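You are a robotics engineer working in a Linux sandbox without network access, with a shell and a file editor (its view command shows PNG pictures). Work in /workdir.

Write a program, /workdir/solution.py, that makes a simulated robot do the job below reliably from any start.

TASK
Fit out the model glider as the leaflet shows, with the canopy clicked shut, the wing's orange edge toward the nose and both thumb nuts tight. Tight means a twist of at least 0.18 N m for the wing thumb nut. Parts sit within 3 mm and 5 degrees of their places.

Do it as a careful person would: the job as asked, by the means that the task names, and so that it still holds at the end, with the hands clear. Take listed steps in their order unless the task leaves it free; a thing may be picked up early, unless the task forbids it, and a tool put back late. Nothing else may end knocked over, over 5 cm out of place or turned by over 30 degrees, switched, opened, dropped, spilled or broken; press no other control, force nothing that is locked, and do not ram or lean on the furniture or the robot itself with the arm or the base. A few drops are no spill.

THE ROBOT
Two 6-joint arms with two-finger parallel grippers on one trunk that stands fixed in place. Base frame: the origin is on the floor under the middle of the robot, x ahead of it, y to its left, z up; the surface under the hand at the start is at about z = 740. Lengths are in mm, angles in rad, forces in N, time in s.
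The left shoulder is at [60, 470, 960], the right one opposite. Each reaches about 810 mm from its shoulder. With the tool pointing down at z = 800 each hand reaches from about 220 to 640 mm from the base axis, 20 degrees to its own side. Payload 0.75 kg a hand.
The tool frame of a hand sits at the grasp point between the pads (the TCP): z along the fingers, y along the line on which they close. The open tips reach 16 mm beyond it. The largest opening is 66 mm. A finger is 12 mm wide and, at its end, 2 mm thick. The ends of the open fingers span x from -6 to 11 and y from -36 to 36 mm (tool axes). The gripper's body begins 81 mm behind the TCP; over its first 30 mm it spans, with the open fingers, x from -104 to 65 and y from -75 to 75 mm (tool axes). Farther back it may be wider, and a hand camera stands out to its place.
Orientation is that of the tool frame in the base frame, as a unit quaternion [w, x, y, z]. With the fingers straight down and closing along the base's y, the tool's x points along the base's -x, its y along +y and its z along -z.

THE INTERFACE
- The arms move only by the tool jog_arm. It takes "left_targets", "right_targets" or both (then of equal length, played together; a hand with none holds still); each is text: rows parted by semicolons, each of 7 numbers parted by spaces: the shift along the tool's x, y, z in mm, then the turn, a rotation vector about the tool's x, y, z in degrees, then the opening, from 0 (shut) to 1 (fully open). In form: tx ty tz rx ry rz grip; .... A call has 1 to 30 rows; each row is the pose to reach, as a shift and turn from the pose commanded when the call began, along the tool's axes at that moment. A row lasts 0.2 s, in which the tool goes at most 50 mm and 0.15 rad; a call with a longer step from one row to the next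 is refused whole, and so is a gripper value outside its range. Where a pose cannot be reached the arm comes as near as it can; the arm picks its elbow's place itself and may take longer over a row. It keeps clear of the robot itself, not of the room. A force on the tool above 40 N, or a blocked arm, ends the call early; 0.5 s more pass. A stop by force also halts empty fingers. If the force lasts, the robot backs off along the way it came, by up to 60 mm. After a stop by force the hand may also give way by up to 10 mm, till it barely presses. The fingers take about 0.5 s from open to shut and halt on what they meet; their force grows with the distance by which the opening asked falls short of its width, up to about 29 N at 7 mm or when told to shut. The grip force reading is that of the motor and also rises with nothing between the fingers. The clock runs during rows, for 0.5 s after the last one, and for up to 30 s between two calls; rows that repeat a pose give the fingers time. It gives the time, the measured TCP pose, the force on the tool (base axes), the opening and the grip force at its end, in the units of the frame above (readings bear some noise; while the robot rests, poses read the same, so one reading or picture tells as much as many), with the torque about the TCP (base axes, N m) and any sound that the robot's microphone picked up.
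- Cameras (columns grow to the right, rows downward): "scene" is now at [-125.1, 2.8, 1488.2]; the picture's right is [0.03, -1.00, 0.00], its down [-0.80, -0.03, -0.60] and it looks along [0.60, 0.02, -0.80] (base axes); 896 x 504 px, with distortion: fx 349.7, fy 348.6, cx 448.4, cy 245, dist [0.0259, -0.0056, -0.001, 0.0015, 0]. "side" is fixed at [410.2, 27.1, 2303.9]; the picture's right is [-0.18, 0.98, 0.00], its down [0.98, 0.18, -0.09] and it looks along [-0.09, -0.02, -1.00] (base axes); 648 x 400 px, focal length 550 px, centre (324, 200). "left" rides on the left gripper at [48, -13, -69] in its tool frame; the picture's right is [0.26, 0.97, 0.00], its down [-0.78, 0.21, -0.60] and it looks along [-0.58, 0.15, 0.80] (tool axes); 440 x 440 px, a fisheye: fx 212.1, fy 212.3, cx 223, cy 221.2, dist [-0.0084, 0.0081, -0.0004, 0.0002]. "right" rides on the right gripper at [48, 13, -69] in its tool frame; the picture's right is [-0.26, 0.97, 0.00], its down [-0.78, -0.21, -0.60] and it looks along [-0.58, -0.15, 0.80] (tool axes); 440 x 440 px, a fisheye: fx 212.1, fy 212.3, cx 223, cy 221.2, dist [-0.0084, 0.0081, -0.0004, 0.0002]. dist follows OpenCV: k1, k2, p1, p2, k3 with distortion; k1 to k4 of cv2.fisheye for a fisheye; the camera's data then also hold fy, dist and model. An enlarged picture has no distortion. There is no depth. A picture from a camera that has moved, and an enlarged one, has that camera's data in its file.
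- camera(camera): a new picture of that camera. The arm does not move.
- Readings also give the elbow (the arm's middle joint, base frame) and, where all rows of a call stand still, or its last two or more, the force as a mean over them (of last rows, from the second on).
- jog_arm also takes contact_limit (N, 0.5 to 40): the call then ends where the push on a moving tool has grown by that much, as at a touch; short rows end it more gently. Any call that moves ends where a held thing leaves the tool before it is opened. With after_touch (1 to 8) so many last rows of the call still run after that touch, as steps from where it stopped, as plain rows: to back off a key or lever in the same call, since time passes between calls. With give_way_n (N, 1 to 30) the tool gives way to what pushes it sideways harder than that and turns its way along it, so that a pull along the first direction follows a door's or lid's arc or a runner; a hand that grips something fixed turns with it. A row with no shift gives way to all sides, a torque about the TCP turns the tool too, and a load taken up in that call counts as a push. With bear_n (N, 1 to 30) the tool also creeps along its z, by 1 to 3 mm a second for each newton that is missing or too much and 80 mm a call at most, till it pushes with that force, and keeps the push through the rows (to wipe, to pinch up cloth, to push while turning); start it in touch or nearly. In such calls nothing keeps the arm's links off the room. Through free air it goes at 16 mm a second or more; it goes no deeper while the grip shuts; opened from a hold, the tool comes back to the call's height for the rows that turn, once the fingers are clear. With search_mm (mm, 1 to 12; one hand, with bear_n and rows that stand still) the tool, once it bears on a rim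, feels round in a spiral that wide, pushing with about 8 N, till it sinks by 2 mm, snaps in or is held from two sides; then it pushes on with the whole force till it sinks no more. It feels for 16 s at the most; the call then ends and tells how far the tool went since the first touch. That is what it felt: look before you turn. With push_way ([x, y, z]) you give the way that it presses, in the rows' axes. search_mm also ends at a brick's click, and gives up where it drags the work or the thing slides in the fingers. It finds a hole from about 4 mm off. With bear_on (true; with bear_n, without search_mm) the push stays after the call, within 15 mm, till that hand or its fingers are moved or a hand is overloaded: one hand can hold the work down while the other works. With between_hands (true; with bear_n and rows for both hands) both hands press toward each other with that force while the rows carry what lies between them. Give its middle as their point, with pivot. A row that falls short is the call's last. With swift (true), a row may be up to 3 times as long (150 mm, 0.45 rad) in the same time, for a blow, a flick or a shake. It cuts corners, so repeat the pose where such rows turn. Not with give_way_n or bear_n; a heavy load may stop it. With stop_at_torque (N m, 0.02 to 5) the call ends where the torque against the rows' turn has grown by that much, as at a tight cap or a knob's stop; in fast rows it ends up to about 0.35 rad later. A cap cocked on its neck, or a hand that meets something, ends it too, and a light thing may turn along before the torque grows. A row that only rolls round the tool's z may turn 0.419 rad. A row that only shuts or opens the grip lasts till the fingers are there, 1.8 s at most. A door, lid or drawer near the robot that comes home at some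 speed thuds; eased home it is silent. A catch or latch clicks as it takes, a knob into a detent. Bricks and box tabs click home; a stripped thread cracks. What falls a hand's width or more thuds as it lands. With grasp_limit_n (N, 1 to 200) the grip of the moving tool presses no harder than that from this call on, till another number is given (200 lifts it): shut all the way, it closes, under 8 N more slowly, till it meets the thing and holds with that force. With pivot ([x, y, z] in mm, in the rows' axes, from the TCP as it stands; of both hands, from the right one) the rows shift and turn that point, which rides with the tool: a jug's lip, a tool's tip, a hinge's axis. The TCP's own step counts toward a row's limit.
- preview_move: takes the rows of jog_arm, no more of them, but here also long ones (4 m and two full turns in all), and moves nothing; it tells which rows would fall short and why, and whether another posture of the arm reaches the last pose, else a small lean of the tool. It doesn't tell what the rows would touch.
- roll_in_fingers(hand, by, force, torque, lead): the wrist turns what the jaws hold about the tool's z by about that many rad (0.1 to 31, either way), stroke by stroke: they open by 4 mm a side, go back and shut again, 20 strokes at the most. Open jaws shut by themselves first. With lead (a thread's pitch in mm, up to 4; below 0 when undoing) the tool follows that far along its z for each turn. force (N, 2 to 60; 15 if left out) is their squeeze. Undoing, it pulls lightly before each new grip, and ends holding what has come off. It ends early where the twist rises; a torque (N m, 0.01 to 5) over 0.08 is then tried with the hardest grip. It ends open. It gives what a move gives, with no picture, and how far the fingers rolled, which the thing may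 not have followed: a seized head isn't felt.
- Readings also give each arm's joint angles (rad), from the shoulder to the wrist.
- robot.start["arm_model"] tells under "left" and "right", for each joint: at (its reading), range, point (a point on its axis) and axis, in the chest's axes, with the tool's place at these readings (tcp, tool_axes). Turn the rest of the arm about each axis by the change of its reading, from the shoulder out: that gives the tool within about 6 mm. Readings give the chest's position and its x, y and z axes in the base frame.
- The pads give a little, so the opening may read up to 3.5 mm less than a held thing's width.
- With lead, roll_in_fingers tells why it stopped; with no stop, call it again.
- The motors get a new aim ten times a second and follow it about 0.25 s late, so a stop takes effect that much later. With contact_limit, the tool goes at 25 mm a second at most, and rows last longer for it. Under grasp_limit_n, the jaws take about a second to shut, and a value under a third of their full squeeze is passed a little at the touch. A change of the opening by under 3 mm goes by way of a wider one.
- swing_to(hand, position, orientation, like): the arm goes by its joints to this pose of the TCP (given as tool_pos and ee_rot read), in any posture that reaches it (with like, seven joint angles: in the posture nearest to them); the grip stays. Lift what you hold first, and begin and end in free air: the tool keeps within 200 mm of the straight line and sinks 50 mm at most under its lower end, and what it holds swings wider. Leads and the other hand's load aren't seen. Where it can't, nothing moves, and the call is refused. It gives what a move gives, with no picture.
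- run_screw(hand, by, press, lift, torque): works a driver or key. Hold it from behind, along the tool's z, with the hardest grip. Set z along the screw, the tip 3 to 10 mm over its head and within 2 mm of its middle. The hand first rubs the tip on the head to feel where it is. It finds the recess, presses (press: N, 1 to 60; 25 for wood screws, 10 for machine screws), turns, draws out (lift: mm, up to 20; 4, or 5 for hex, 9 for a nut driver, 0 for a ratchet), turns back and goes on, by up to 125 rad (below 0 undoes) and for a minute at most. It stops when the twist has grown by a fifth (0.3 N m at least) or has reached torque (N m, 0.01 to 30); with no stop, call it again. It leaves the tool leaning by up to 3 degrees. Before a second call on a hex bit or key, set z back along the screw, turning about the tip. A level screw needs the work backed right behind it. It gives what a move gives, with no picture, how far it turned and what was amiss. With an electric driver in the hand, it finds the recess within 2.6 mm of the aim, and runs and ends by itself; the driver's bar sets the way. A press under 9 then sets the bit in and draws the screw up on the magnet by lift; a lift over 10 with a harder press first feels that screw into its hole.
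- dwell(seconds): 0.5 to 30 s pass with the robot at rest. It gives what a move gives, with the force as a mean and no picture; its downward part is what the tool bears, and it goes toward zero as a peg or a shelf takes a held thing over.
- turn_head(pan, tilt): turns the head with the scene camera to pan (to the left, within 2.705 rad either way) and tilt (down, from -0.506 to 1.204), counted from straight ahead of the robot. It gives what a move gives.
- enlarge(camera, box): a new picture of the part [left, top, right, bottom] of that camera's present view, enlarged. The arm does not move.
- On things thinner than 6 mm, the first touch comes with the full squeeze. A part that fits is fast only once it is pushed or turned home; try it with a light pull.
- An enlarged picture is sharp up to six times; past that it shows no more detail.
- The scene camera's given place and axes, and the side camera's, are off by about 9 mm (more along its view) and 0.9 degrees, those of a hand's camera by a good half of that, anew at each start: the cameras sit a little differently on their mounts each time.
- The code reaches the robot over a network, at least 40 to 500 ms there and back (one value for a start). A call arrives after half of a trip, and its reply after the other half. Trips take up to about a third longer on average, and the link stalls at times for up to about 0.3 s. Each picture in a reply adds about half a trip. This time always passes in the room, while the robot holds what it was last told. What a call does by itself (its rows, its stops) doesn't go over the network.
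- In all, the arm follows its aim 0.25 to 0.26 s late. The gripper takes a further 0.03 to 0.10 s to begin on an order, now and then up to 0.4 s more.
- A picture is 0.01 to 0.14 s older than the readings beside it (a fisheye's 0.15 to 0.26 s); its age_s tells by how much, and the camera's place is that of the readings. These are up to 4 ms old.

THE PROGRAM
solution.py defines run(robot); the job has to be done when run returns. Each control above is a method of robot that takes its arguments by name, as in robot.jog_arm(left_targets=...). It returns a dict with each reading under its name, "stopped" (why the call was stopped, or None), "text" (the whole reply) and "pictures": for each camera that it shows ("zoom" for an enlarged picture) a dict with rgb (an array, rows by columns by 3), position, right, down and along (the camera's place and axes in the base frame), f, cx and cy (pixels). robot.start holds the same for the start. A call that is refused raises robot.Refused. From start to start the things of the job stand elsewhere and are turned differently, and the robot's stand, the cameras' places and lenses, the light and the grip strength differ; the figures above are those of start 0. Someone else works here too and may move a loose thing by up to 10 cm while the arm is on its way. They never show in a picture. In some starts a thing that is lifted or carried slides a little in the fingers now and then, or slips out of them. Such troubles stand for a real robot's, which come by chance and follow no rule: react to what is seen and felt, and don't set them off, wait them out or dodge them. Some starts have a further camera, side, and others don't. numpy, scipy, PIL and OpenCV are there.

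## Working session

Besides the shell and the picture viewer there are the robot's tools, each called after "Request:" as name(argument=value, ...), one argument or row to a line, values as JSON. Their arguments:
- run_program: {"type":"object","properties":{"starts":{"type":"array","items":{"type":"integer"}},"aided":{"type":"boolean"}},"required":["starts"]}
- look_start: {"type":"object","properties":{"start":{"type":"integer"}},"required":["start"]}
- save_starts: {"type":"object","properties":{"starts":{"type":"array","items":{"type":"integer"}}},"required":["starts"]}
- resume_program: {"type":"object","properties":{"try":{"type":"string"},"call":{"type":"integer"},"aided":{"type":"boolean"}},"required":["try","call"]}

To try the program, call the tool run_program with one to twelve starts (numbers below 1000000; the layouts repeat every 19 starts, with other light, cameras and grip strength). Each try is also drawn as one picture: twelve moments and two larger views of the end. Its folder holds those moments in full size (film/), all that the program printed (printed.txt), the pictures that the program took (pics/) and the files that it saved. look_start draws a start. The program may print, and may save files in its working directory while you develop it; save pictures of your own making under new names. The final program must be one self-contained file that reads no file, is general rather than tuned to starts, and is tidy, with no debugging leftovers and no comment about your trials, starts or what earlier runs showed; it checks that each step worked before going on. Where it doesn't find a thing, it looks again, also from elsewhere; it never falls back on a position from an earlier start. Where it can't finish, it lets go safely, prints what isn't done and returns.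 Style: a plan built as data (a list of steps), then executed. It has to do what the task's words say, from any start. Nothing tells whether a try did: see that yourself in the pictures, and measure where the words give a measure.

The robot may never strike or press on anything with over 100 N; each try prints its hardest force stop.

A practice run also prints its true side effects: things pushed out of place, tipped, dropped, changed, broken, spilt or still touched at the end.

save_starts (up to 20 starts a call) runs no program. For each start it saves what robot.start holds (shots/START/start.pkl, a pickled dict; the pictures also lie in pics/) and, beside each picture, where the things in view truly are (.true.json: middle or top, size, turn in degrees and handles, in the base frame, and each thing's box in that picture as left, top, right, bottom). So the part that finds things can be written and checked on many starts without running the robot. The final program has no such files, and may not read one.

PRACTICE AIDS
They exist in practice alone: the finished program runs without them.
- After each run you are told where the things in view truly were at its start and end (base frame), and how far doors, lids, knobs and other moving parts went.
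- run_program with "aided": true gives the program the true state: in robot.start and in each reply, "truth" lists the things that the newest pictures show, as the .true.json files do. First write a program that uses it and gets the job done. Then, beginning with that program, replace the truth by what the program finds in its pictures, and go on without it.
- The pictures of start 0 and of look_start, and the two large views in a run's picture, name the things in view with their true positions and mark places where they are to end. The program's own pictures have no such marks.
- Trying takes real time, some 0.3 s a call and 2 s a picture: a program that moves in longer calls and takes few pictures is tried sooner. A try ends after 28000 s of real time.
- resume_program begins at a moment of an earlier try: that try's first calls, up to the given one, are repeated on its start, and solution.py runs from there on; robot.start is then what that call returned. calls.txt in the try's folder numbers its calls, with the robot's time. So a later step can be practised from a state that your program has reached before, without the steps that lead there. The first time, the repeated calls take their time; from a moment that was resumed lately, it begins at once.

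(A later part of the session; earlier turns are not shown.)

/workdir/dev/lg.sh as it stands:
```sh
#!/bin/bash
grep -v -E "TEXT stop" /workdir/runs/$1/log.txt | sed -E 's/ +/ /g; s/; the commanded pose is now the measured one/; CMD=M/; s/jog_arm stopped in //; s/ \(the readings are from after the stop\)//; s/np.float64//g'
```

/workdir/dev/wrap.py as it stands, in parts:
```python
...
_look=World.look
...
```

```bash
cd /workdir; dev/lg.sh 013_start0 | grep -v -E "creep|recognise .* 0\.[0-3][0-9]* \[|recognise .* -?0.0 \[" | cut -c1-170 | tail -n +20 | head -70; ls runs/013_start0/ck | head -30 | tr '\n' ' '
```

```text
[54 140] see r d [0.3 -0.1 0.6 -0.1 0.1 0] fus [-0.2 -0.6 -0.1] sup None
[58 150] see r d [-0.1 0.3 -0.3 0 0 0] fus [-0.2 -0.6 -0.1] sup None
[61 163] see r d [1.3 -0.9 0 0 -0.2 0] fus [-0.1 -0.3 0] sup 0.7
[65 173] see r d [0.1 0.2 0.4 0 -0.1 0] fus [0 -0.3 0] sup 0.63
[66 173] recognise sensor [156 -95 -12] -0.04 [139.9 -86.3 -1.4] up[.95 -.09 -.31]
[68 186] see r d [0.8 1.3 0.3 0.1 -0.3 -0.2] fus [-0.1 0.1 0] sup 0.64
[71 186] recognise sensor [-50.1 -309.3 0] 0.67 [-56.8 -300.4 18.1] up[.00 -.00 1.00]
[73 202] see r d [0.2 0.9 -0.4 0.2 0 0.1] fus [-0.1 0.1 0] sup None
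[75 202] recognise sensor [156.1 -505.5 -12] 0.63 [142.3 -482 -3.5] up[.00 1.00 .00]
[78 216] see l d [1 0.5 -0.5 -0.1 -0.1 -0.1] fus [-0.2 0 0] sup None
[81 222] see l d [-0.2 -0.4 -0.1 0 0 0] fus [-0.2 0 0] sup None
[82 222] recognise ballast [-153.9 392 -12] 0.78 [-126.3 412.3 12.1] up[.00 .00 1.00]
[82 222] FOUND ballast tilt 0 [-1.3 -0.7 0.1] tilt 0
[82 222] FOUND battery tilt 0 [-0.6 -0.9 0.1] tilt 0
[82 222] FOUND logger tilt 0 [-0.8 -0.4 0.8] tilt 85
[82 222] FOUND sensor tilt 90 [0.3 0 0.5] tilt 90
[82 222] FOUND sensor tilt 0 [0.2 -0.4 0.1] tilt 0
[82 222] FOUND canopy tilt 0 [-0.5 -0.2 0.3] tilt 0
[82 222] FOUND nut tilt 0 [334.1 486.5 3.7] tilt 46
[82 222] FOUND nut tilt 0 [101.1 344.5 3.7] tilt 46
[82 222] ===== ballast 0
[82 222] plan_route ballast 0.69 left z [-.13 .01 -.99] w 26 stage None
[84 228] see l d [-0.1 0.5 -0.5 0.1 0.1 0] fus [-0.2 0 0] sup None
[85 228] confirm ballast True [-124.9 413.1 12.1] up[-.00 .00 1.00] 0.63
[88 232] see l d [-0.2 0.2 -0.2 0.1 0.1 0] fus [-0.2 0 0] sup None
[91 237] grip 0.0 25.3 [-124.7 414.4 13.2]
[92 238] pick_up ballast True gap 25.3 [-1 1.9 -7.6]
[95 242] see l d [-0.9 0.3 0.1 0.1 0.3 0.1] fus [-0.1 -0.1 0] sup 0.56 hold [-1 3.3 1.8 8.3 1.6 -0.5] 0.65
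[95 242] look [-0.5 4.3 25.3] rot [8.5 2.7 0.1] F [-10.8 12.8 -2.4]
[99 247] see l d [-0.1 0.4 0 0.1 0.1 0] fus [0.1 -0.5 0] sup 0.56 hold [1.1 2.2 3.4 -0.3 -1.8 0] 0.6
[99 247] look [3.3 4 17.3] rot [-0.3 -1.8 0] F [3.6 -2.8 -4.9]
[103 252] see l d [-0.1 0 0 0 0 0] fus [0.1 -0.4 0] sup 0.55 hold [0 3.4 3.2 4.1 -0.6 0.2] 0.58
[103 252] look [1.2 3.6 16] rot [4.1 -0.7 0.2] F [-5.3 6.2 0.3]
[107 258] line_up [0.2 -0.1 14.4] rot [3.3 -0.6 0.1] F [-7.2 8 10.3]
[110 260] see l d [-0.3 0.1 0.2 0 0.1 0] fus [1.2 -1.2 -0.6] sup 0.54 hold [-1.3 4.3 4.4 4.8 -0.3 0.2] 0.66
[110 260] look [-0.5 4.6 18.9] rot [8 -0.9 1.1] F [-11.5 13.7 20]
[111 279] TEXT the left tool went since the first touch: [-1.1, 2.2, -0.4]
[111 279] feel_for_mouth [-3.9 5.8 18.8] rot [8.1 -1.5 2.5] F [-0.7 2.2 7.3]
[113 279] see l d [0.1 0.1 -0.1 0 0 0] fus [0.8 -2.5 -0.7] sup 0.54 hold [0.5 -5.5 -5.3 -6.5 0.7 -1.4] 0.61
[113 279] look [-1.1 2.7 13.4] rot [1.6 -0.7 1.3] F [-0.7 2.2 7.3]
[114 282] back_off [-2.9 1.4 13.6] rot [1.9 -0.5 1.2] F [-3.9 5.9 -2.6]
[118 284] see l d [0.1 0.2 0.1 0 0 0] fus [0.9 -2.9 -0.7] sup 0.54 hold [-0.5 4.7 4.2 5.5 0.2 0.3] 0.66
[118 284] look [-0.9 4.3 17.5] rot [5.8 0.3 0.4] F [5.3 -4.6 4.4]
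[119 287] back_off [-3.2 4 17.6] rot [5.8 0.3 0.3] F [0.2 0.5 -2.2]
[119 287] TROUBLE Trouble('the ballast has slid in the fingers')
[119 287] ===== ballast 1
[123 292] grip 66.0 66.0 [-48.3 -420.9 294.7]
[125 292] see l d [0 0.1 0 0 0 0] fus [0.7 -2.8 -0.6] sup 0.56 hold [-0.3 3.4 3.5 3.7 1.4 -0.7] 0.49
[125 292] TROUBLE Trouble('there is no way to put the ballast down')
[125 292] ===== ballast 2
[129 299] grip 66.0 66.0 [-47.6 -419.5 294.9]
[131 299] see l d [-0.2 0 -0.1 0 0 0] fus [0.7 -2.7 -0.6] sup 0.57 hold [0.5 -0.2 0 -0.2 0.4 0.1] 0.47
[131 299] TROUBLE Trouble('there is no way to put the ballast down')
[131 299] GAVE UP ballast
[134 304] grip 66.0 66.0 [-48 -419.7 294.5]
[136 304] see l d [0.2 0.1 0 0 0 0] fus [0.6 -2.8 -0.5] sup 0.57 hold [-0.1 0.2 -0.4 -0.5 0.2 0.2] 0.46
[136 304] Traceback (most recent call last):
 File "solution.py", line 2314, in run_steps
 log('GAVE UP',title); print('gave up',title); recover(world)
 ~~~~~~~^^^^^^^
 File "solution.py", line 2135, in recover
 set_down(world, hand)
 ~~~~~~~~^^^^^^^^^^^^^
 File "solution.py", line 2267, in g
 t=time.process_time(); r=f(*a,**k); dt=time.process_time()-t; m=fmt(r,*a,**k)
 ~^^^^^^^^
 File "solution.py", line 1802, in set_down
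 raise Trouble(f"there is no way to put the {part.name} down")
<run_path>.Trouble: there is no way to put the ballast down

0005_look.jpg 0010_look.jpg 0013_look.jpg 0014_rec_canopy.jpg 0015_rec_battery.jpg 0016_rec_logger.jpg 0017_rec_nut.jpg 0018_rec_ballast.jpg 0018_rec_sensor.jpg 0020_look.jpg 0021_rec_nut.jpg 0022_rec_ballast.jpg 0022_rec_nut.jpg 0023_rec_ballast.jpg 0023_rec_sensor.jpg 0025_look.jpg 0026_rec_nut.jpg 0027_rec_ballast.jpg 0028_rec_ballast.jpg 0028_rec_sensor.jpg 0030_look.jpg 0031_rec_ballast.jpg 0032_rec_ballast.jpg 0032_rec_sensor.jpg 0034_look.jpg 0035_rec_nut.jpg 0036_rec_ballast.jpg 0037_rec_ballast.jpg 0037_rec_sensor.jpg 0039_look.jpg 
```

View /workdir/runs/013_start0/ck/0013_look.jpg

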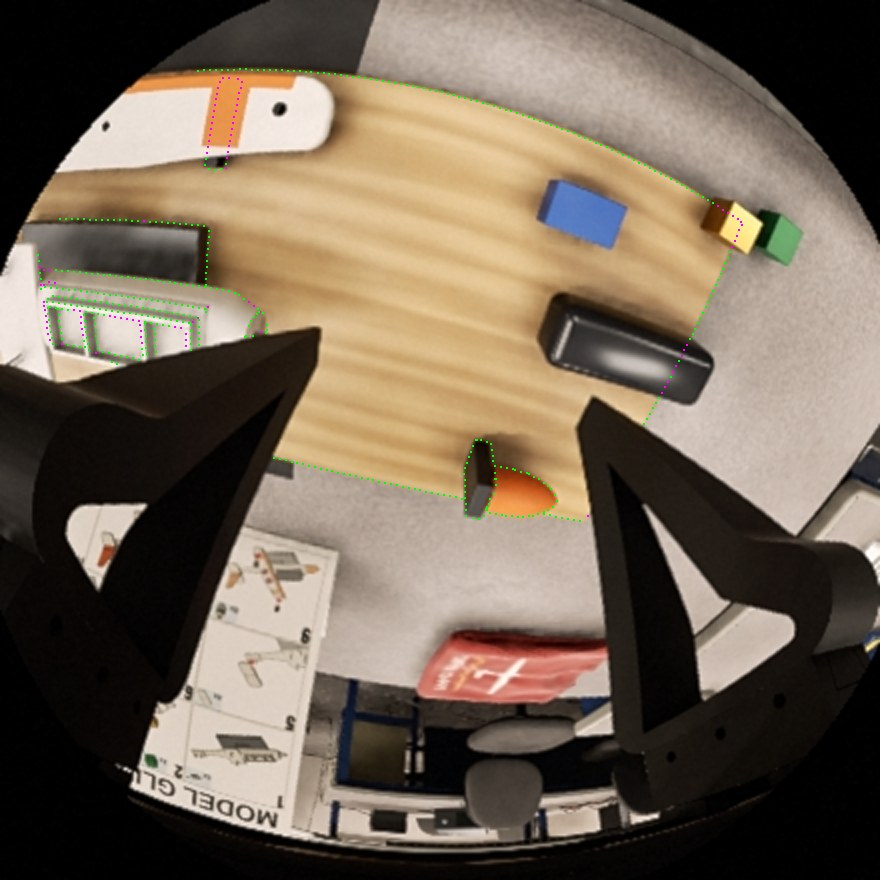

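```bash
cd /workdir; python3 - <<'E'
import cv2,numpy as np
ims=[cv2.imread(f'runs/013_start0/ck/{n:04d}_look.jpg')[:,880:] for n in (95,99,103,110,113,125)]
ims=[cv2.resize(i,(520,520),interpolation=cv2.INTER_AREA) for i in ims]
cv2.imwrite('w/m.png',np.vstack([np.hstack(ims[:3]),np.hstack(ims[3:])]))
E
```

```text
(no output)
```

View /workdir/w/m.png

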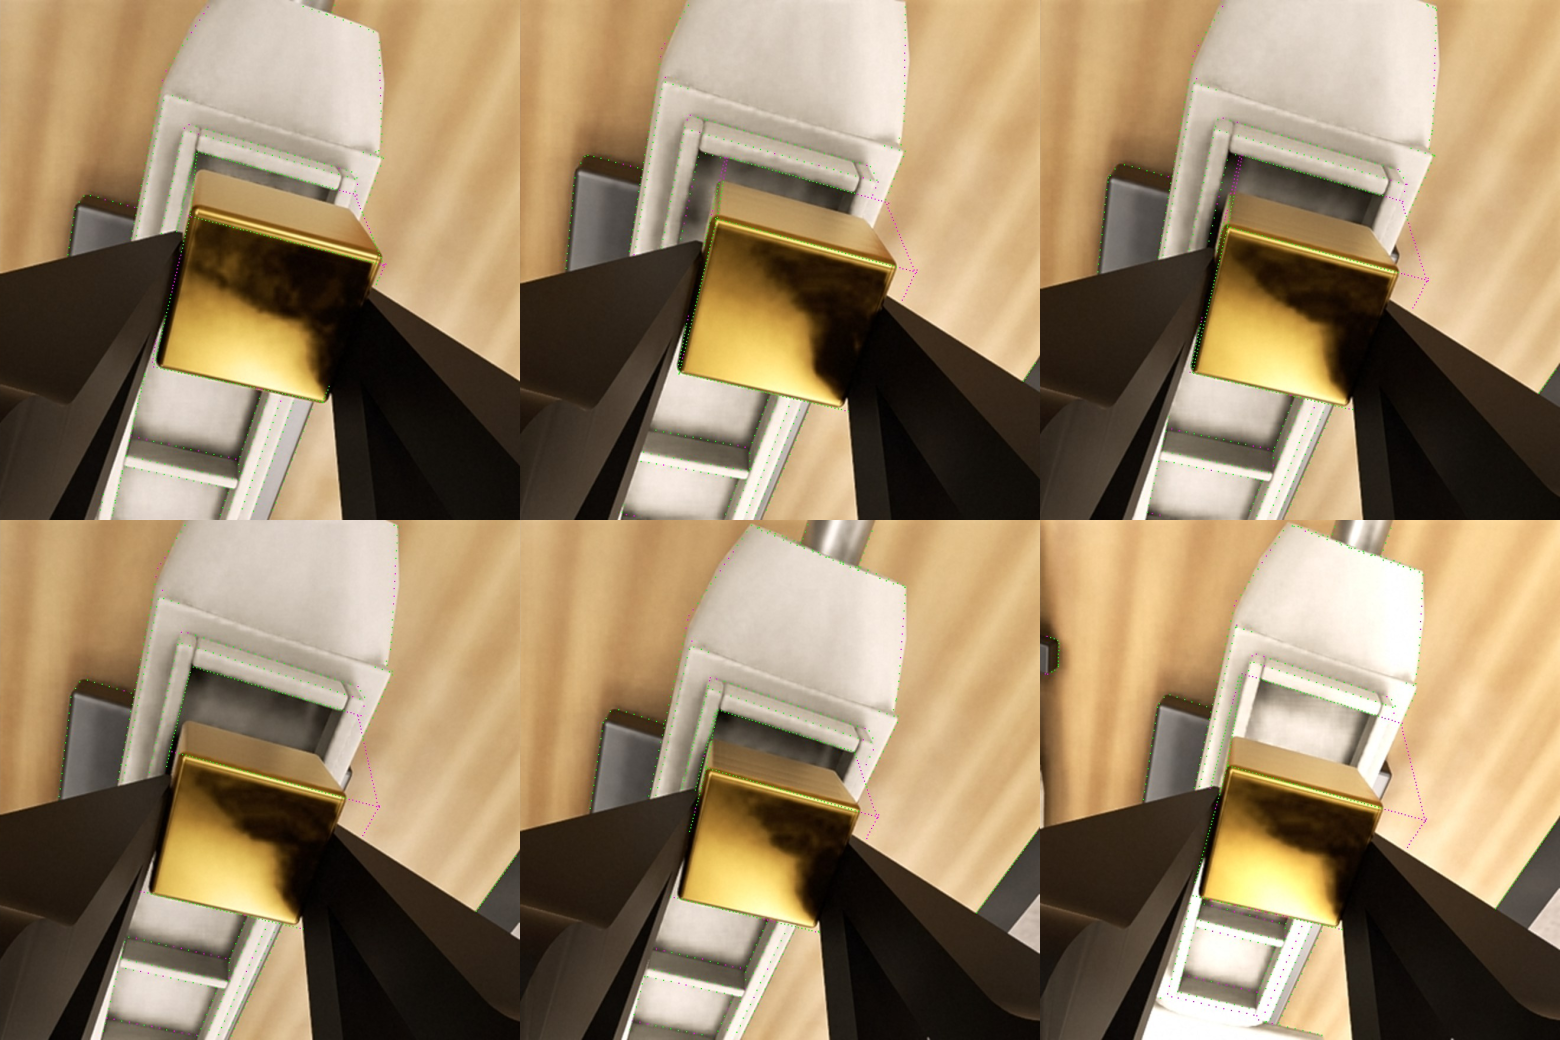

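```bash
cd /workdir; dev/lg.sh 013_start6 | grep -v -E "creep|recognise .* 0\.[0-3][0-9]* \[|recognise .* -?0.0[0-9]* \[" | sed -E 's/see ([lr]) d \[[^]]*\] fus/see \1/' | cut -c1-150 | awk '/===== ballast/{p=1} p||/FOUND|=====/' | head -150
```

```text
[0 0] ===== kit 0
[10 17] ===== parts 0
[114 318] ===== parts 1
[179 457] FOUND ballast tilt 0 [0.9 0.3 0] tilt 0
[179 457] FOUND battery tilt 17 [-0.8 -1.1 0.8] tilt 17
[179 457] FOUND logger tilt 90 [-1.6 0.3 0.1] tilt 90
[179 457] FOUND sensor tilt 0 [0.7 -0.3 0] tilt 0
[179 457] FOUND sensor tilt 0 [-21.3 236.7 12] tilt 0
[179 457] FOUND canopy tilt 8 [-1 0.9 -0.7] tilt 8
[179 457] FOUND nut tilt 0 [434 386.7 6.1] tilt 88
[179 457] FOUND nut tilt 180 [176 225.7 6.1] tilt 88
[179 457] ===== ballast 0
[179 457] plan_route ballast 0.3 left z [-.00 -.00 -1.00] w 26 stage None
[182 473] see l [0 -0.2 -0.1] sup None
[183 473] confirm ballast True [29.6 418.6 11.9] up[.00 .00 1.00] 0.72
[186 476] see l [0 -0.2 -0.1] sup None
[187 478] grip 0.0 25.2 [28.6 417.9 12.2]
[188 480] pick_up ballast True gap 25.2 [0.4 -0.1 -8.2]
[191 483] see l [-0.4 -0.3 0.1] sup 0.59 hold [0.4 -0.4 0.4 0.4 0.1 0] 0.79
[191 483] look [-2.7 0.6 29.1] rot [0.7 0.3 -0.2] F [-8.4 10.1 -1.2]
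[194 486] see l [-0.3 -0.3 0.1] sup 0.56 hold [-0.4 1.6 1.1 2 1 0.1] 0.7
[194 486] look [-0.3 2.8 12.9] rot [2 1.2 0] F [0.9 -2.1 2.2]
[197 490] line_up [-0.1 -0.1 10.4] rot [1.4 1.5 0.1] F [0.3 -1.7 -0.3]
[200 492] see l [-0.2 -0.1 0.1] sup 0.57 hold [0 -0.7 -0.2 -1.1 0 -0.2] 0.71
[200 492] look [-1 0.9 3.7] rot [0.4 1.8 -0.1] F [-6.6 7 0.1]
[201 494] push l 3.74 [10.1 132.2 87.1] [-1.4 1.4 2.2]
[202 496] push l 1.16 [10.2 132.2 87] [1.8 -2.6 5.2]
[203 497] push l 1.06 [10.3 131.9 87] [1.3 -2.1 5.9]
[204 498] push l 1.06 [10.5 131.7 87] [0.5 -0.8 7.2]
[205 499] push l 2.0 [10.9 131.4 86.8] [-0.6 0 8.8]
[207 499] see l [0.1 -0.4 0.1] sup 0.58 hold [0 -0.2 -0.1 -0.4 0 -0.1] 0.72
[207 499] look [-0.2 -0.3 0.5] rot [-0.2 1.8 -0.1] F [-0.6 0 8.8]
[208 502] push_home [1.1 -0.9 0.8] rot [-0.2 1.7 -0.2] F [9.3 -9.8 0.1]
[209 503] grip 49.2 49.3 [10.3 131.8 85.7]
[211 506] grip 66.0 66.0 [8.9 132.7 130.9]
[212 506] see l [-0.3 -0.3 0] sup 0.6
[213 506] measure_seating ballast sup 0.84 out 0.0 beside 0.6 turned 0.7
[213 506] ===== battery 0
[213 506] plan_route battery 2.25 left z [-.18 -.20 -.96] w 26 stage None
[215 510] see l [-0.2 -0.3 0] sup None
[216 510] confirm battery True [-156.5 348.7 7.1] up[-.13 -.29 .95] 0.83
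[219 513] see l [-0.2 -0.3 0] sup None
[221 516] grip 0.0 24.8 [-156.2 348.1 7.9]
[222 517] pick_up battery True gap 24.8 [0.1 -0.2 -6.7]
[225 521] see l [-0.2 -0.4 0] sup 0.55 hold [0.5 -0.5 -0.9 -1.1 0.2 0.1] 0.87
[225 521] look [-4.1 3.6 19.8] rot [-0.6 1.4 0.2] F [-3.9 3.8 2.1]
[229 524] see l [-0.2 -0.5 -0.1] sup 0.6 hold [0.1 -0.2 -0.1 -0.2 0 -0.1] 0.85
[229 524] look [1.3 0 12] rot [-0.3 -0.2 0.3] F [-2.2 2.6 2]
[231 528] line_up [0.6 0.1 8.9] rot [0 0.2 0.2] F [-2.7 3.3 1.1]
[234 529] see l [-0.2 -0.3 -0.1] sup 0.57 hold [0 0 0 0 0 0] 0.84
[234 529] look [-0.4 -0.4 4.1] rot [-0.3 0.2 0.3] F [-2.4 2.4 2.3]
[235 532] push l 4.11 [10.9 95.2 89.7] [-1.2 0.9 2.9]
[236 533] push l 1.08 [10.8 95 88.5] [-0.8 0.8 3]
[237 534] push l 2.0 [11 94.4 88.4] [1.9 -1.2 5.8]
[239 534] see l [-0.2 -0.4 -0.1] sup 0.6 hold [0 0 0 0 0 0] 0.81
[239 534] look [0.3 -1.4 -0.3] rot [-0.5 0 0.1] F [1.9 -1.2 5.8]
[240 536] push_home [1.6 -2.2 -0.1] rot [-0.4 -0.1 -0.1] F [4.4 -3.4 -0.3]
[241 538] grip 48.8 49.0 [11.7 93.8 89]
[243 540] grip 66.0 66.0 [10.9 94.3 134.5]
[244 540] see l [-0.3 -0.7 0] sup 0.61
[245 540] measure_seating battery sup 0.83 out 1.5 beside 0.5 turned 0.9
[245 540] ===== logger 0
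[245 540] plan_route logger 6.28 left z [.10 .60 -.79] w 28 stage [-70 220 0]
[247 546] see l [-0.3 -0.7 0] sup None
[248 546] confirm logger True [-99.1 460.9 1] up[1.00 -.00 -.00] 0.73
[251 550] see l [-0.3 -0.7 0] sup None
[254 554] grip 0.0 26.9 [-99.2 460.4 1.6]
[255 555] pick_up logger True gap 26.9 [2.7 -4 -6.6]
[257 555] see l [-0.3 -0.7 0] sup None hold [0.4 -0.2 1.6 1.3 0 -0.1] 0.9
[260 560] see l [-0.2 -0.7 -0.1] sup None hold [0 -0.5 -0.1 -0.3 0.2 -0.1] 0.89
[265 567] grip 50.9 50.7 [-69.7 219.9 12]
[267 570] grip 66.0 66.0 [-69.5 220.4 56.3]
[267 570] set_down left
[267 570] plan_route logger 0.47 left z [-.12 .05 -.99] w 26 stage None
[269 575] see l [-0.5 -1.3 0.1] sup 0.53
[270 575] confirm logger True [-69.9 220.5 12.1] up[.00 .00 1.00] 0.77
[273 579] see l [-0.2 -1.4 -0.1] sup 0.54
[274 580] grip 0.0 24.8 [-70 223.5 12.7]
[275 581] pick_up logger True gap 24.8 [-0.4 0.1 -5.6]
[278 586] see l [-0.2 -1.1 -0.1] sup 0.66 hold [-0.5 -0.9 0.3 0.8 -0.4 0.3] 0.74
[278 586] look [1.9 1.4 29.8] rot [0.8 -0.8 0.1] F [1.3 0.4 4.2]
[282 590] see l [-0.2 -1.1 -0.1] sup 0.65 hold [-0.1 0 0.2 0.1 -0.1 0] 0.66
[282 590] look [1 3.6 10.4] rot [1.3 -0.1 0.2] F [-5.9 7.8 0.6]
[286 596] line_up [0.2 -0.7 10.1] rot [0.4 -0.3 0.1] F [-4.7 5 0.8]
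[289 598] see l [-0.3 -1.1 -0.2] sup 0.63 hold [0 -0.1 0.2 -0.1 0.1 0.1] 0.67
[289 598] look [2.7 -1.2 8.6] rot [0 -0.3 0.2] F [-7.9 9.7 5]
[290 604] STOPPED row 3 (left hand): it sank and bears again, or is held from two sides; CMD=M
[290 604] TEXT the left tool went since the first touch: [-2.7, 1.2, -8.0]
[290 604] feel_for_mouth [-1.3 -1.6 1.1] rot [-0.8 -0.5 0.2] F [0.1 -0.5 6.8]
[292 604] see l [-0.6 -0.9 -0.2] sup 0.6 hold [0.2 0.3 -0.1 0.7 -0.3 0.1] 0.73
[292 604] look [0.2 0.1 0.7] rot [0.2 -0.7 0.3] F [0.1 -0.5 6.8]
[293 606] push l 2.0 [9.3 55.6 87.9] [6.2 -7.9 4.1]
[295 606] see l [-0.5 -0.9 -0.2] sup 0.63 hold [0 0.2 -0.1 0.3 -0.2 0] 0.73
[295 606] look [0.5 0 0.7] rot [0.5 -1 0.3] F [6.2 -7.9 4.1]
[296 608] push_home [-0.9 -1.4 0.9] rot [0.3 -1.2 0.2] F [5.2 -8.8 1.9]
[297 609] grip 48.8 49.0 [8.8 56.7 87.9]
[299 612] grip 66.0 66.0 [9 57.9 127.7]
[300 612] see l [-0.2 -1.2 -0.2] sup 0.67
[301 612] measure_seating logger sup 0.86 out 0.7 beside 0.2 turned 0.8
[301 612] ===== canopy 0
[301 612] plan_route canopy 0.04 left z [-.05 -.00 -1.00] w 40 stage None
[303 616] see l [-0.2 -1.2 -0.2] sup None
[304 616] confirm canopy True [-42.3 455.5 12.9] up[-.02 -.14 .99] 0.92
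[307 620] see l [-0.2 -1.2 -0.2] sup None
[311 626] grip 0.0 39.1 [-41 454.8 12.6]
[312 627] pick_up canopy True gap 39.1 [-0.3 0 -5.6]
[315 632] see l [-0.2 -1.3 -0.1] sup None hold [-0.9 -1.6 -0.1 -0.3 0 -0.2] 0.83
[315 632] look [-1.2 -1.4 24.9] rot [-0.3 0.7 -0.3] F [0.9 -1.1 2.2]
[319 636] see l [-0.1 -1.4 -0.1] sup None hold [-0.1 -0.1 0.1 0 0.3 0] 0.88
[319 636] look [1.8 1.5 8.6] rot [0.6 0.4 0] F [-4.2 5.7 0]
[321 639] line_up [0.3 0.5 9.5] rot [0.4 0.7 0] F [8.1 -12.5 -2]
[324 642] see l [0 -1.7 0] sup None hold [-0.1 0 0 -0.1 0.2 0] 0.88
[324 642] look [2.6 0.8 7.6] rot [0.2 0.8 0] F [-4.2 4.8 6.2]
[325 651] STOPPED row 3 (left hand): it sank and bears again, or is held from two sides; CMD=M
[325 651] TEXT the left tool went since the first touch: [-4.0, 1.1, -7.8]
[325 651] TEXT heard: snap
[325 651] feel_for_mouth [-2.8 0.7 -0.3] rot [0 0.2 0.1] F [-0.1 0.4 7.3]
[327 651] see l [-0.1 -1.3 0.2] sup None hold [0 0 0.2 -0.1 0 0] 0.88
[327 651] look [-0.4 1.4 -0.3] rot [0.1 0.3 0.1] F [-0.1 0.4 7.3]
[328 654] push l 9.0 [9 93.4 90.3] [6 -7.3 10.2]
[330 654] see l [-0.1 -1.6 0.2] sup None hold [0 0.1 0.1 0.2 0.1 0] 0.89
[330 654] look [-0.3 1.4 -0.3] rot [0.1 0.2 0.1] F [6 -7.3 10.2]
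[331 656] push_home [-1.6 -0.1 -0.2] rot [-0.1 0.1 0] F [-4.3 5.7 -1.4]
[332 657] grip 63.1 62.9 [8.5 92.9 90.2]
[334 660] grip 66.0 66.0 [7.8 94 129.8]
[335 660] see l [-0.4 -0.2 0.2] sup 0.76
[336 660] measure_seating canopy sup 0.90 out 0.0 beside 0.2 turned 0.2
[337 665] wall 1703.76 1227.89 336.84
```

```bash
cd /workdir; dev/lg.sh 013_start19 | awk '/===== nut/{p=1} p' | grep -v -E "creep|^ |^$|Error" | sed -E 's/see ([lr]) d \[[^]]*\] fus/see \1/' | cut -c1-150 | head -150
```

```text
[38 72] ===== nut 0
[38 72] plan_route nut 0.19 right z [-.11 -.23 -.97] w 25.5 stage None
[38 72] plan_route nut 0.18 right z [.18 -.19 -.97] w 25.5 stage None
[40 78] see r [-0.5 -0.5 -0.1] sup None
[41 78] confirm nut True [166.3 -342.7 -4.5] up[.00 .00 1.00] 0.76
[44 82] see r [-0.5 -0.5 -0.1] sup None
[47 87] grip 0.0 23.1 [166.1 -342.7 -3.6]
[48 89] pick_up nut True gap 23.1 [-0.4 0.5 -5.2]
[51 94] see r [-0.3 -0.2 0] sup 0.58 hold [-0.5 -0.1 0 0.2 -0.4 0] 0.8
[51 94] look [-1.3 1 35.2] rot [0.2 -0.6 0.1] F [-9.6 -12.9 -1.3]
[55 99] see r [-0.3 0 0] sup 0.59 hold [0 -0.1 -0.1 0.1 0 0] 0.82
[55 99] look [0.6 0.3 18.9] rot [0.1 0.2 -0.4] F [-3.6 -4.3 1.1]
[58 105] line_up [-0.5 0.2 16.5] rot [-0.3 0.6 0.1] F [2.5 4.2 -4.8]
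[61 109] see r [-0.3 -0.1 0] sup 0.58 hold [0 0 -0.1 0 0.1 0] 0.84
[61 109] look [2.7 0.8 14.9] rot [-0.2 0.1 -0.1] F [0.1 -0.1 3.1]
[62 121] STOPPED row 3 (right hand): it sank and bears again, or is held from two sides; CMD=M
[62 121] TEXT the right tool went since the first touch: [-3.3, -2.2, -8.9]
[62 121] feel_for_mouth [-0.9 -1.2 5.9] rot [0.7 -0.6 0.4] F [1 2 7.5]
[64 121] see r [-0.8 -0.9 -0.3] sup 0.62 hold [-0.1 -0.1 0 -0.3 0.3 -0.1] 0.82
[64 121] look [0.2 -0.1 5.9] rot [0.4 -0.3 0.5] F [1 2 7.5]
[65 124] push r 1.0 [39.2 -6 98.5] [1 1.9 1.8]
[67 124] see r [-0.8 -0.9 -0.3] sup 0.61 hold [0 0 0 -0.1 0.1 -0.1] 0.82
[67 124] look [0.2 -0.2 5.9] rot [0.2 -0.2 0.5] F [1 1.9 1.8]
[68 127] push_home [-0.1 0.2 6] rot [0.2 -0.2 0.6] F [0.1 -0.3 1.1]
[69 128] grip 47.1 47.2 [39.3 -5.5 99.5]
[71 131] grip 66.0 66.0 [37.9 -6.7 139.3]
[72 131] see r [-0.7 -0.9 -0.3] sup 0.51
[73 131] measure_seating nut sup 0.81 out 6.0 beside 0.1 turned 0.3
[73 131] ===== tighten rif 0
[73 131] strokes right 37 lean 0.0
[75 140] see r [-0.6 -1.2 -0.3] sup 0.51
[76 140] measure_seating nut sup 0.78 out 5.6 beside 0.5 turned 0.4
[78 144] see r [-0.5 -1.5 -0.3] sup 0.49
[78 144] before tz 0.083 T [-.11 -.02 .08] F [1.8 3.2 3.5] roll -2.350 p [42.4 -5.6 100.2] gap 43.9
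[79 175] STOPPED roll_in_fingers the arm has no room for the strokes
[79 175] TEXT fingers rolled: 5.655
[79 175] TEXT strokes: 5
[79 175] RIF tz 0.053 T [.09 -.16 .06] F [-11.6 -11.3 -1] roll 3.058 p [39.8 -1.3 94.1] gap 24.1
[80 176] grip 44.0 43.9 [39.9 -1.7 94.1]
[84 190] grip 66.0 65.9 [43.7 -9 142.3]
[85 190] see r [-1.6 -1.9 -0.8] sup 0.51
[86 190] measure_seating nut sup 0.79 out 4.3 beside 0.6 turned 0.4
[86 190] ===== nut 0
[86 190] plan_route nut 0.19 right z [-.11 -.23 -.97] w 25.5 stage None
[88 197] see r [-1.7 -1.8 -0.8] sup None
[89 197] confirm nut True [-66.4 -484.1 -6.1] up[.02 .08 1.00] 0.83
[92 202] see r [-1.7 -1.8 -0.8] sup None
[94 205] grip 0.0 24.8 [-64.6 -485.2 -4.9]
[95 207] pick_up nut True gap 24.8 [-1.4 0.1 -5.9]
[98 213] see r [-1.9 -2.1 -0.8] sup 0.49 hold [0.2 0.7 0.7 -3 -1.4 -0.1] 0.56
[98 213] look [-3.2 1 31.9] rot [-2.7 -0.8 0.2] F [-9.3 -14.4 -1.8]
[102 219] see r [-2 -2 -0.8] sup 0.47 hold [0.1 -0.2 0.3 -0.7 -0.4 0] 0.58
[102 219] look [-1 -1.7 18.4] rot [-0.5 0.1 -0.2] F [-2.2 -3.7 0.1]
[105 226] line_up [-0.2 -0.9 16.4] rot [-0.6 0 0.2] F [4 8.1 -3.7]
[108 230] see r [-1.9 -2 -0.7] sup 0.47 hold [0.1 -0.2 0.2 -0.2 -0.1 0] 0.6
[108 230] look [1.1 -0.6 14.1] rot [0.1 -0.6 -0.3] F [0.2 1.1 4.1]
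[109 248] STOPPED row 3 (right hand): it sank and bears again, or is held from two sides; CMD=M
[109 248] TEXT the right tool went since the first touch: [-2.0, -0.4, -9.1]
[109 248] feel_for_mouth [-0.3 0.6 5] rot [0.2 -0.8 0.1] F [0.2 1 7.7]
[111 248] see r [-2.5 -2.9 -0.6] sup 0.44 hold [-0.1 0.1 0.1 -0.2 0 0] 0.67
[111 248] look [-0.3 0.3 5.2] rot [0.4 -0.8 -0.2] F [0.2 1 7.7]
[112 251] push r 1.0 [-22.3 -6.9 96.5] [0.9 1.7 1.6]
[114 251] see r [-2.5 -2.9 -0.6] sup 0.45 hold [0 0 0 -0.1 0.1 0] 0.67
[114 251] look [-0.3 0.3 5.3] rot [0.3 -0.7 -0.2] F [0.9 1.7 1.6]
[115 254] push_home [0.2 1.5 5.3] rot [0.2 -0.8 -0.1] F [8.4 13.5 2.9]
[116 256] grip 49.0 48.9 [-23.2 -8 94.2]
[118 259] grip 66.0 65.9 [-25.7 -11.6 134.5]
[119 259] see r [-2.3 -2.8 -0.8] sup 0.46
[120 259] measure_seating nut sup 0.78 out 5.0 beside 0.5 turned 0.1
[120 259] ===== tighten own 0
[120 259] strokes right 37 lean 0.0
[122 264] see r [-2.5 -3 -0.7] sup 0.52
[123 264] measure_seating nut sup 0.79 out 5.2 beside 0.5 turned 0.2
[125 268] see r [-2.4 -3 -0.7] sup 0.46
[130 276] grip 0.0 23.1 [-18.8 -6.3 98.3]
[130 276] gripped tz 0.078 T [.02 -.04 .08] F [-5.5 -7.4 1.1] roll -2.379 p [-18.8 -6.3 98.3] gap 23.1
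[131 281] turned tz 0.150 T [.14 -.20 .16] F [-3 -3.9 2.3] roll -0.812 p [-21.8 -11.3 98.1] gap 23.1 total 1.57
[132 284] turned tz 0.128 T [-.24 -.01 .12] F [2.9 3.6 2.5] roll 0.757 p [-27 -8.1 97.4] gap 23.0 total 3.14
[133 287] turned tz 0.138 T [.13 -.28 .15] F [-4.4 -5.3 -2.8] roll 2.323 p [-24 -3.2 97.3] gap 23.0 total 4.70
[134 289] grip 44.0 43.9 [-24.1 -3.3 97.3]
[134 289] opened tz 0.082 T [-.10 -.03 .08] F [-1 -0.7 -0.5] roll 2.327 p [-24.1 -3.3 97.3] gap 43.9
[137 298] see r [-2.4 -3.6 -0.5] sup 0.49
[138 298] measure_seating nut sup 0.79 out 4.4 beside 0.5 turned 0.2
[144 309] grip 0.0 23.0 [-19.6 -7.1 99.8]
[144 309] gripped tz -0.039 T [-.02 .01 -.04] F [-3.9 -4.7 1.1] roll -2.382 p [-19.6 -7.1 99.8] gap 23.0
[145 313] turned tz 0.171 T [-.03 -.01 .17] F [-0.6 -1.4 1.3] roll -0.813 p [-22.2 -11.2 99.6] gap 23.0 total 6.27
[146 317] turned tz 0.117 T [.25 -.16 .13] F [0.5 1.4 -5.4] roll 0.752 p [-27.1 -9.2 99.4] gap 23.0 total 7.84
[147 321] turned tz 0.092 T [.17 -.09 .10] F [-7.5 -9.5 0.9] roll 2.327 p [-24.3 -4.9 99.1] gap 23.0 total 9.41
[148 322] grip 44.0 43.9 [-24.5 -5.1 98]
[148 322] opened tz 0.088 T [.05 .00 .09] F [-7.3 -10.5 0.3] roll 2.332 p [-24.5 -5.1 98] gap 43.9
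[151 331] see r [-2.6 -4.3 -0.4] sup 0.47
[152 331] measure_seating nut sup 0.78 out 3.7 beside 0.5 turned 0.3
[156 339] grip 0.0 23.0 [-19 -6.8 97.6]
[156 339] gripped tz -0.026 T [-.06 .08 -.03] F [-1.5 -1.6 2.1] roll -2.382 p [-19 -6.8 97.6] gap 23.0
[157 343] turned tz 0.124 T [.12 -.08 .13] F [-4.6 -7 2.4] roll -0.820 p [-22.1 -12.2 97.3] gap 23.0 total 10.97
[158 346] turned tz 0.129 T [.00 -.02 .13] F [-1.7 -2.2 2.1] roll 0.750 p [-26.8 -8.7 97.2] gap 23.0 total 12.55
[159 350] turned tz 0.106 T [.12 -.02 .11] F [6.7 9.8 -4.6] roll 2.320 p [-24.2 -4 96.8] gap 23.0 total 14.12
[160 351] grip 44.0 43.9 [-24.4 -4.6 97.1]
[160 351] opened tz 0.090 T [.02 .04 .09] F [8.5 12.2 -2.7] roll 2.325 p [-24.4 -4.6 97.1] gap 43.9
[163 360] see r [-2.5 -4.5 -0.4] sup 0.49
[164 360] measure_seating nut sup 0.79 out 3.0 beside 0.4 turned 0.3
[170 370] grip 0.0 23.0 [-19.4 -7.4 96.2]
[170 370] gripped tz -0.063 T [.06 -.04 -.06] F [1.4 2.2 2.4] roll -2.389 p [-19.4 -7.4 96.2] gap 23.0
[171 376] turned tz 0.100 T [-.06 -.06 .10] F [4 5.2 2.9] roll -0.826 p [-22.1 -12.3 95.8] gap 23.0 total 15.68
[172 379] turned tz 0.097 T [.07 -.03 .10] F [-5 -5.5 -0.8] roll 0.749 p [-27.2 -9.4 95.8] gap 23.0 total 17.25
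[173 382] turned tz 0.092 T [-.05 .01 .09] F [1.9 3.2 0.3] roll 2.314 p [-24.5 -4.2 95.4] gap 23.0 total 18.82
[174 383] grip 44.0 43.9 [-25 -4.9 95.6]
[174 383] opened tz 0.107 T [.07 -.03 .11] F [-0.1 0.3 0.1] roll 2.320 p [-25 -4.9 95.6] gap 43.9
[177 393] see r [-2.7 -4.4 -0.4] sup 0.5
[178 393] measure_seating nut sup 0.77 out 2.4 beside 0.3 turned 0.3
[182 400] grip 0.0 23.0 [-19.6 -8 96]
[182 400] gripped tz -0.067 T [.13 -.10 -.06] F [-4.4 -4.7 0.7] roll -2.391 p [-19.6 -8 96] gap 23.0
[183 404] turned tz 0.101 T [.17 -.12 .11] F [-4 -4.5 -1.4] roll -0.829 p [-22.2 -12.4 95.7] gap 23.0 total 20.38
[184 407] turned tz 0.150 T [.18 -.17 .16] F [-6.1 -8 -2.9] roll 0.745 p [-26.4 -9.5 95.5] gap 23.0 total 21.95
[185 412] turned tz 0.101 T [.08 .14 .10] F [6.5 9.1 -3] roll 2.318 p [-24.2 -5.8 95] gap 23.0 total 23.53
[186 413] grip 44.0 43.9 [-24.4 -7.6 95.4]
[186 413] opened tz 0.105 T [.11 -.04 .11] F [2.5 3.9 -3.1] roll 2.321 p [-24.4 -7.6 95.4] gap 43.9
[189 422] see r [-2.8 -5 -0.3] sup 0.51
[190 422] measure_seating nut sup 0.77 out 1.3 beside 0.4 turned 0.3
[196 432] grip 0.0 23.0 [-18.2 -7.2 95.9]
[196 432] gripped tz -0.016 T [-.01 .13 -.02] F [3 4.2 2.1] roll -2.391 p [-18.2 -7.2 95.9] gap 23.0
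[197 436] turned tz 0.146 T [.02 -.11 .15] F [-5.4 -8.4 0.2] roll -0.833 p [-22 -13.6 95.4] gap 23.0 total 25.09
[198 440] turned tz 0.098 T [.08 .02 .10] F [-4.9 -6 0.3] roll 0.742 p [-27.2 -9.7 95.1] gap 23.0 total 26.66
[199 443] turned tz 0.088 T [.14 .10 .09] F [-7.4 -9.2 -2.8] roll 2.311 p [-24 -3.5 95.1] gap 23.0 total 28.23
[200 444] grip 44.0 43.9 [-23.5 -4.5 95]
[200 444] opened tz 0.057 T [.07 -.01 .06] F [-7.2 -9.5 -1.1] roll 2.318 p [-23.5 -4.5 95] gap 43.9
[203 453] see r [-2.6 -4.4 -0.3] sup 0.53
[204 453] measure_seating nut sup 0.78 out 0.8 beside 0.2 turned 0.2
[207 460] grip 0.0 23.0 [-19.6 -7.9 95.3]
[207 460] gripped tz 0.029 T [.05 .02 .03] F [-3.7 -5.2 1.1] roll -2.393 p [-19.6 -7.9 95.3] gap 23.0
[208 464] turned tz 0.136 T [-.10 .13 .13] F [-0.9 -0.5 2.6] roll -0.827 p [-22.3 -12.8 95] gap 23.0 total 29.79
[209 468] turned tz 0.128 T [.09 .04 .13] F [-5.2 -6.7 0.1] roll 0.745 p [-26.3 -9.6 95] gap 23.0 total 31.37
[210 473] turned tz 0.110 T [.08 .11 .11] F [7.2 10.1 -2.9] roll 2.316 p [-23.6 -4.7 94.7] gap 23.0 total 32.94
[211 474] grip 44.0 43.9 [-23.4 -4.7 94.8]
[211 474] opened tz -0.017 T [-.01 .10 -.02] F [8 10.6 -2.3] roll 2.318 p [-23.4 -4.7 94.8] gap 43.9
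[214 483] see r [-2.5 -4.9 -0.2] sup 0.56
[215 483] measure_seating nut sup 0.78 out -0.0 beside 0.3 turned 0.3
[218 489] grip 0.0 23.0 [-19.2 -7.3 94.5]
[218 489] gripped tz 0.083 T [.18 -.03 .09] F [-5.5 -8.1 0.5] roll -2.391 p [-19.2 -7.3 94.5] gap 23.0
[219 492] turned tz 0.125 T [-.08 .10 .12] F [1.5 0.3 4.1] roll -0.826 p [-21.9 -12.2 94.2] gap 23.0 total 34.50
[220 496] turned tz 0.149 T [.22 -.10 .16] F [-7.5 -10.5 0.4] roll 0.747 p [-26.6 -9.8 94] gap 23.0 total 36.08
[221 499] turned tz 0.349 T [-.01 -.02 .35] F [-6.4 -10.1 -1.6] roll 2.309 p [-23.7 -4.8 93.7] gap 23.0 total 37.64
[222 500] grip 44.0 43.9 [-24.2 -5.3 93.7]
[222 500] opened tz 0.123 T [-.10 -.03 .12] F [-4.1 -6.5 0] roll 2.316 p [-24.2 -5.3 93.7] gap 43.9
[225 509] see r [-2.3 -4.8 -0.3] sup 0.56
[226 509] measure_seating nut sup 0.75 out -0.5 beside 0.4 turned 0.3
[232 519] grip 0.0 23.1 [-18.6 -7.7 93]
[232 519] gripped tz -0.014 T [-.14 .04 -.02] F [-1.7 -2.5 1.9] roll -2.391 p [-18.6 -7.7 93] gap 23.1
[233 520] STOPPED row 2 (right hand): the torque grew by the amount asked; CMD=M
[233 520] turned tz -0.324 T [.05 -.08 -.32] F [-2.4 -1.4 -0.8] roll -2.342 p [-18.5 -7.9 93] gap 23.1 total 37.69
```

```bash
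cd /workdir; f(){ grep -v -E "creep|^ |^$|Error" | sed -E 's/see ([lr]) d \[[^]]*\] fus/see \1/; s/ T \[[^]]*\]//' | cut -c1-130; }; dev/lg.sh 013_start19 | awk '/^\[233 /{p=1} p' | f; echo; dev/lg.sh 013_start7 | f | grep -n -E "=====|STOPPED|TROUBLE|TEXT|measure" | cut -c1-110 | tail -52
```

```text
[233 520] STOPPED row 2 (right hand): the torque grew by the amount asked; CMD=M
[233 520] turned tz -0.324 F [-2.4 -1.4 -0.8] roll -2.342 p [-18.5 -7.9 93] gap 23.1 total 37.69
[234 522] step tz 0.324 F [-3.6 -5.7 -1.1] roll -2.323 p [-18.6 -8 93] gap 23.0 None
[235 523] step tz 0.314 F [1.8 1.9 -0.6] roll -2.265 p [-18.5 -8.2 93] gap 23.0 None
[236 525] step tz 0.412 F [-1.5 -2.2 -1.8] roll -2.225 p [-18.7 -8.2 93.1] gap 23.1 None
[237 525] see r [-2.3 -5 -0.2] sup 0.55
[238 526] relaxed tz -0.146 F [6.5 10 2.2] roll -2.236 p [-18.8 -8.5 92.9] gap 23.1
[239 528] grip 44.0 44.1 [-18.7 -8.3 91.1]
[239 528] opened tz -0.046 F [6.2 9.2 0.4] roll -2.238 p [-18.7 -8.3 91.1] gap 44.1
[241 531] grip 66.0 66.0 [-19.3 -8.8 118.5]
[242 531] see r [-2.3 -5 -0.2] sup 0.59
[243 531] measure_seating nut sup 0.76 out -0.6 beside 0.3 turned 0.2
[244 539] wall 1225.93 1159.46 38.86

53:[69 104] measure_seating nut sup 0.76 out 5.4 beside 0.3 turned 0.3
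54:[69 104] ===== tighten own 0
57:[72 110] measure_seating nut sup 0.80 out 5.6 beside 0.5 turned 0.4
67:[87 142] measure_seating nut sup 0.82 out 4.9 beside 0.4 turned 0.4
76:[99 170] measure_seating nut sup 0.81 out 3.9 beside 0.4 turned 0.4
81:[108 190] STOPPED row 12 (right hand): the torque grew by the amount asked; CMD=M
94:[121 210] measure_seating nut sup 0.79 out 3.5 beside 0.3 turned 0.3
103:[132 236] measure_seating nut sup 0.79 out 2.5 beside 0.3 turned 0.4
112:[144 264] measure_seating nut sup 0.80 out 1.7 beside 0.3 turned 0.4
121:[155 291] measure_seating nut sup 0.81 out 0.8 beside 0.3 turned 0.3
130:[165 314] measure_seating nut sup 0.81 out 0.1 beside 0.4 turned 0.3
135:[173 333] STOPPED row 3 (right hand): the torque grew by the amount asked; CMD=M
158:[196 365] measure_seating nut sup 0.79 out -0.1 beside 0.2 turned 0.1
161:[200 373] STOPPED row 6 (right hand): the torque grew by the amount asked; CMD=M
170:[208 380] measure_seating nut sup 0.80 out -0.5 beside 0.3 turned 0.2
171:[208 380] ===== nut 0
185:[234 445] TEXT the right tool went since the first touch: [-1.8, -1.6, -1.5]
196:[245 455] measure_seating nut sup 0.79 out 5.9 beside 0.2 turned 0.1
197:[245 455] ===== tighten strip 0
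200:[248 459] measure_seating nut sup 0.80 out 5.7 beside 0.3 turned 0.1
210:[263 490] measure_seating nut sup 0.81 out 5.1 beside 0.3 turned 0.4
219:[274 518] measure_seating nut sup 0.81 out 4.3 beside 0.2 turned 0.2
228:[284 542] measure_seating nut sup 0.80 out 3.6 beside 0.2 turned 0.3
237:[294 567] measure_seating nut sup 0.81 out 2.8 beside 0.2 turned 0.2
246:[306 595] measure_seating nut sup 0.81 out 2.0 beside 0.1 turned 0.2
255:[318 625] measure_seating nut sup 0.80 out 1.0 beside 0.1 turned 0.3
264:[330 654] measure_seating nut sup 0.80 out 0.5 beside 0.2 turned 0.2
273:[343 684] measure_seating nut sup 0.79 out -0.2 beside 0.2 turned 0.3
276:[346 690] STOPPED row 3 (right hand): the torque grew by the amount asked; CMD=M
301:[370 723] STOPPED row 3 (right hand): the held thing left the tool; CMD=M
308:[376 730] measure_seating nut sup 0.83 out 0.2 beside 0.1 turned 0.4
311:[382 742] STOPPED row 3 (right hand): the torque grew by the amount asked; CMD=M
332:[402 769] STOPPED row 3 (right hand): the held thing left the tool; CMD=M
339:[408 776] measure_seating nut sup 0.79 out 0.0 beside 0.1 turned 0.2
342:[411 782] STOPPED row 3 (right hand): the torque grew by the amount asked; CMD=M
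361:[429 807] STOPPED row 3 (right hand): the held thing left the tool; CMD=M
368:[435 814] measure_seating nut sup 0.80 out -0.1 beside 0.2 turned 0.2
371:[442 824] STOPPED row 3 (right hand): the torque grew by the amount asked; CMD=M
390:[460 848] STOPPED row 3 (right hand): the held thing left the tool; CMD=M
397:[466 854] measure_seating nut sup 0.78 out -0.2 beside 0.2 turned 0.2
400:[472 864] STOPPED row 3 (right hand): the torque grew by the amount asked; CMD=M
417:[488 884] STOPPED row 2 (right hand): the held thing left the tool; CMD=M
424:[494 892] measure_seating nut sup 0.75 out -0.1 beside 0.2 turned 0.1
427:[501 902] STOPPED row 3 (right hand): the torque grew by the amount asked; CMD=M
443:[516 921] STOPPED row 3 (right hand): the held thing left the tool; CMD=M
450:[522 928] measure_seating nut sup 0.77 out -0.0 beside 0.2 turned 0.1
453:[528 937] STOPPED row 3 (right hand): the torque grew by the amount asked; CMD=M
470:[544 958] STOPPED row 3 (right hand): the held thing left the tool; CMD=M
477:[550 965] measure_seating nut sup 0.78 out -0.0 beside 0.2 turned 0.1
480:[555 972] STOPPED row 3 (right hand): the torque grew by the amount asked; CMD=M
503:[577 1001] STOPPED row 3 (right hand): the held thing left the tool; CMD=M
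511:[585 1011] measure_seating nut sup 0.78 out 0.1 beside 0.2 turned 0.1
```

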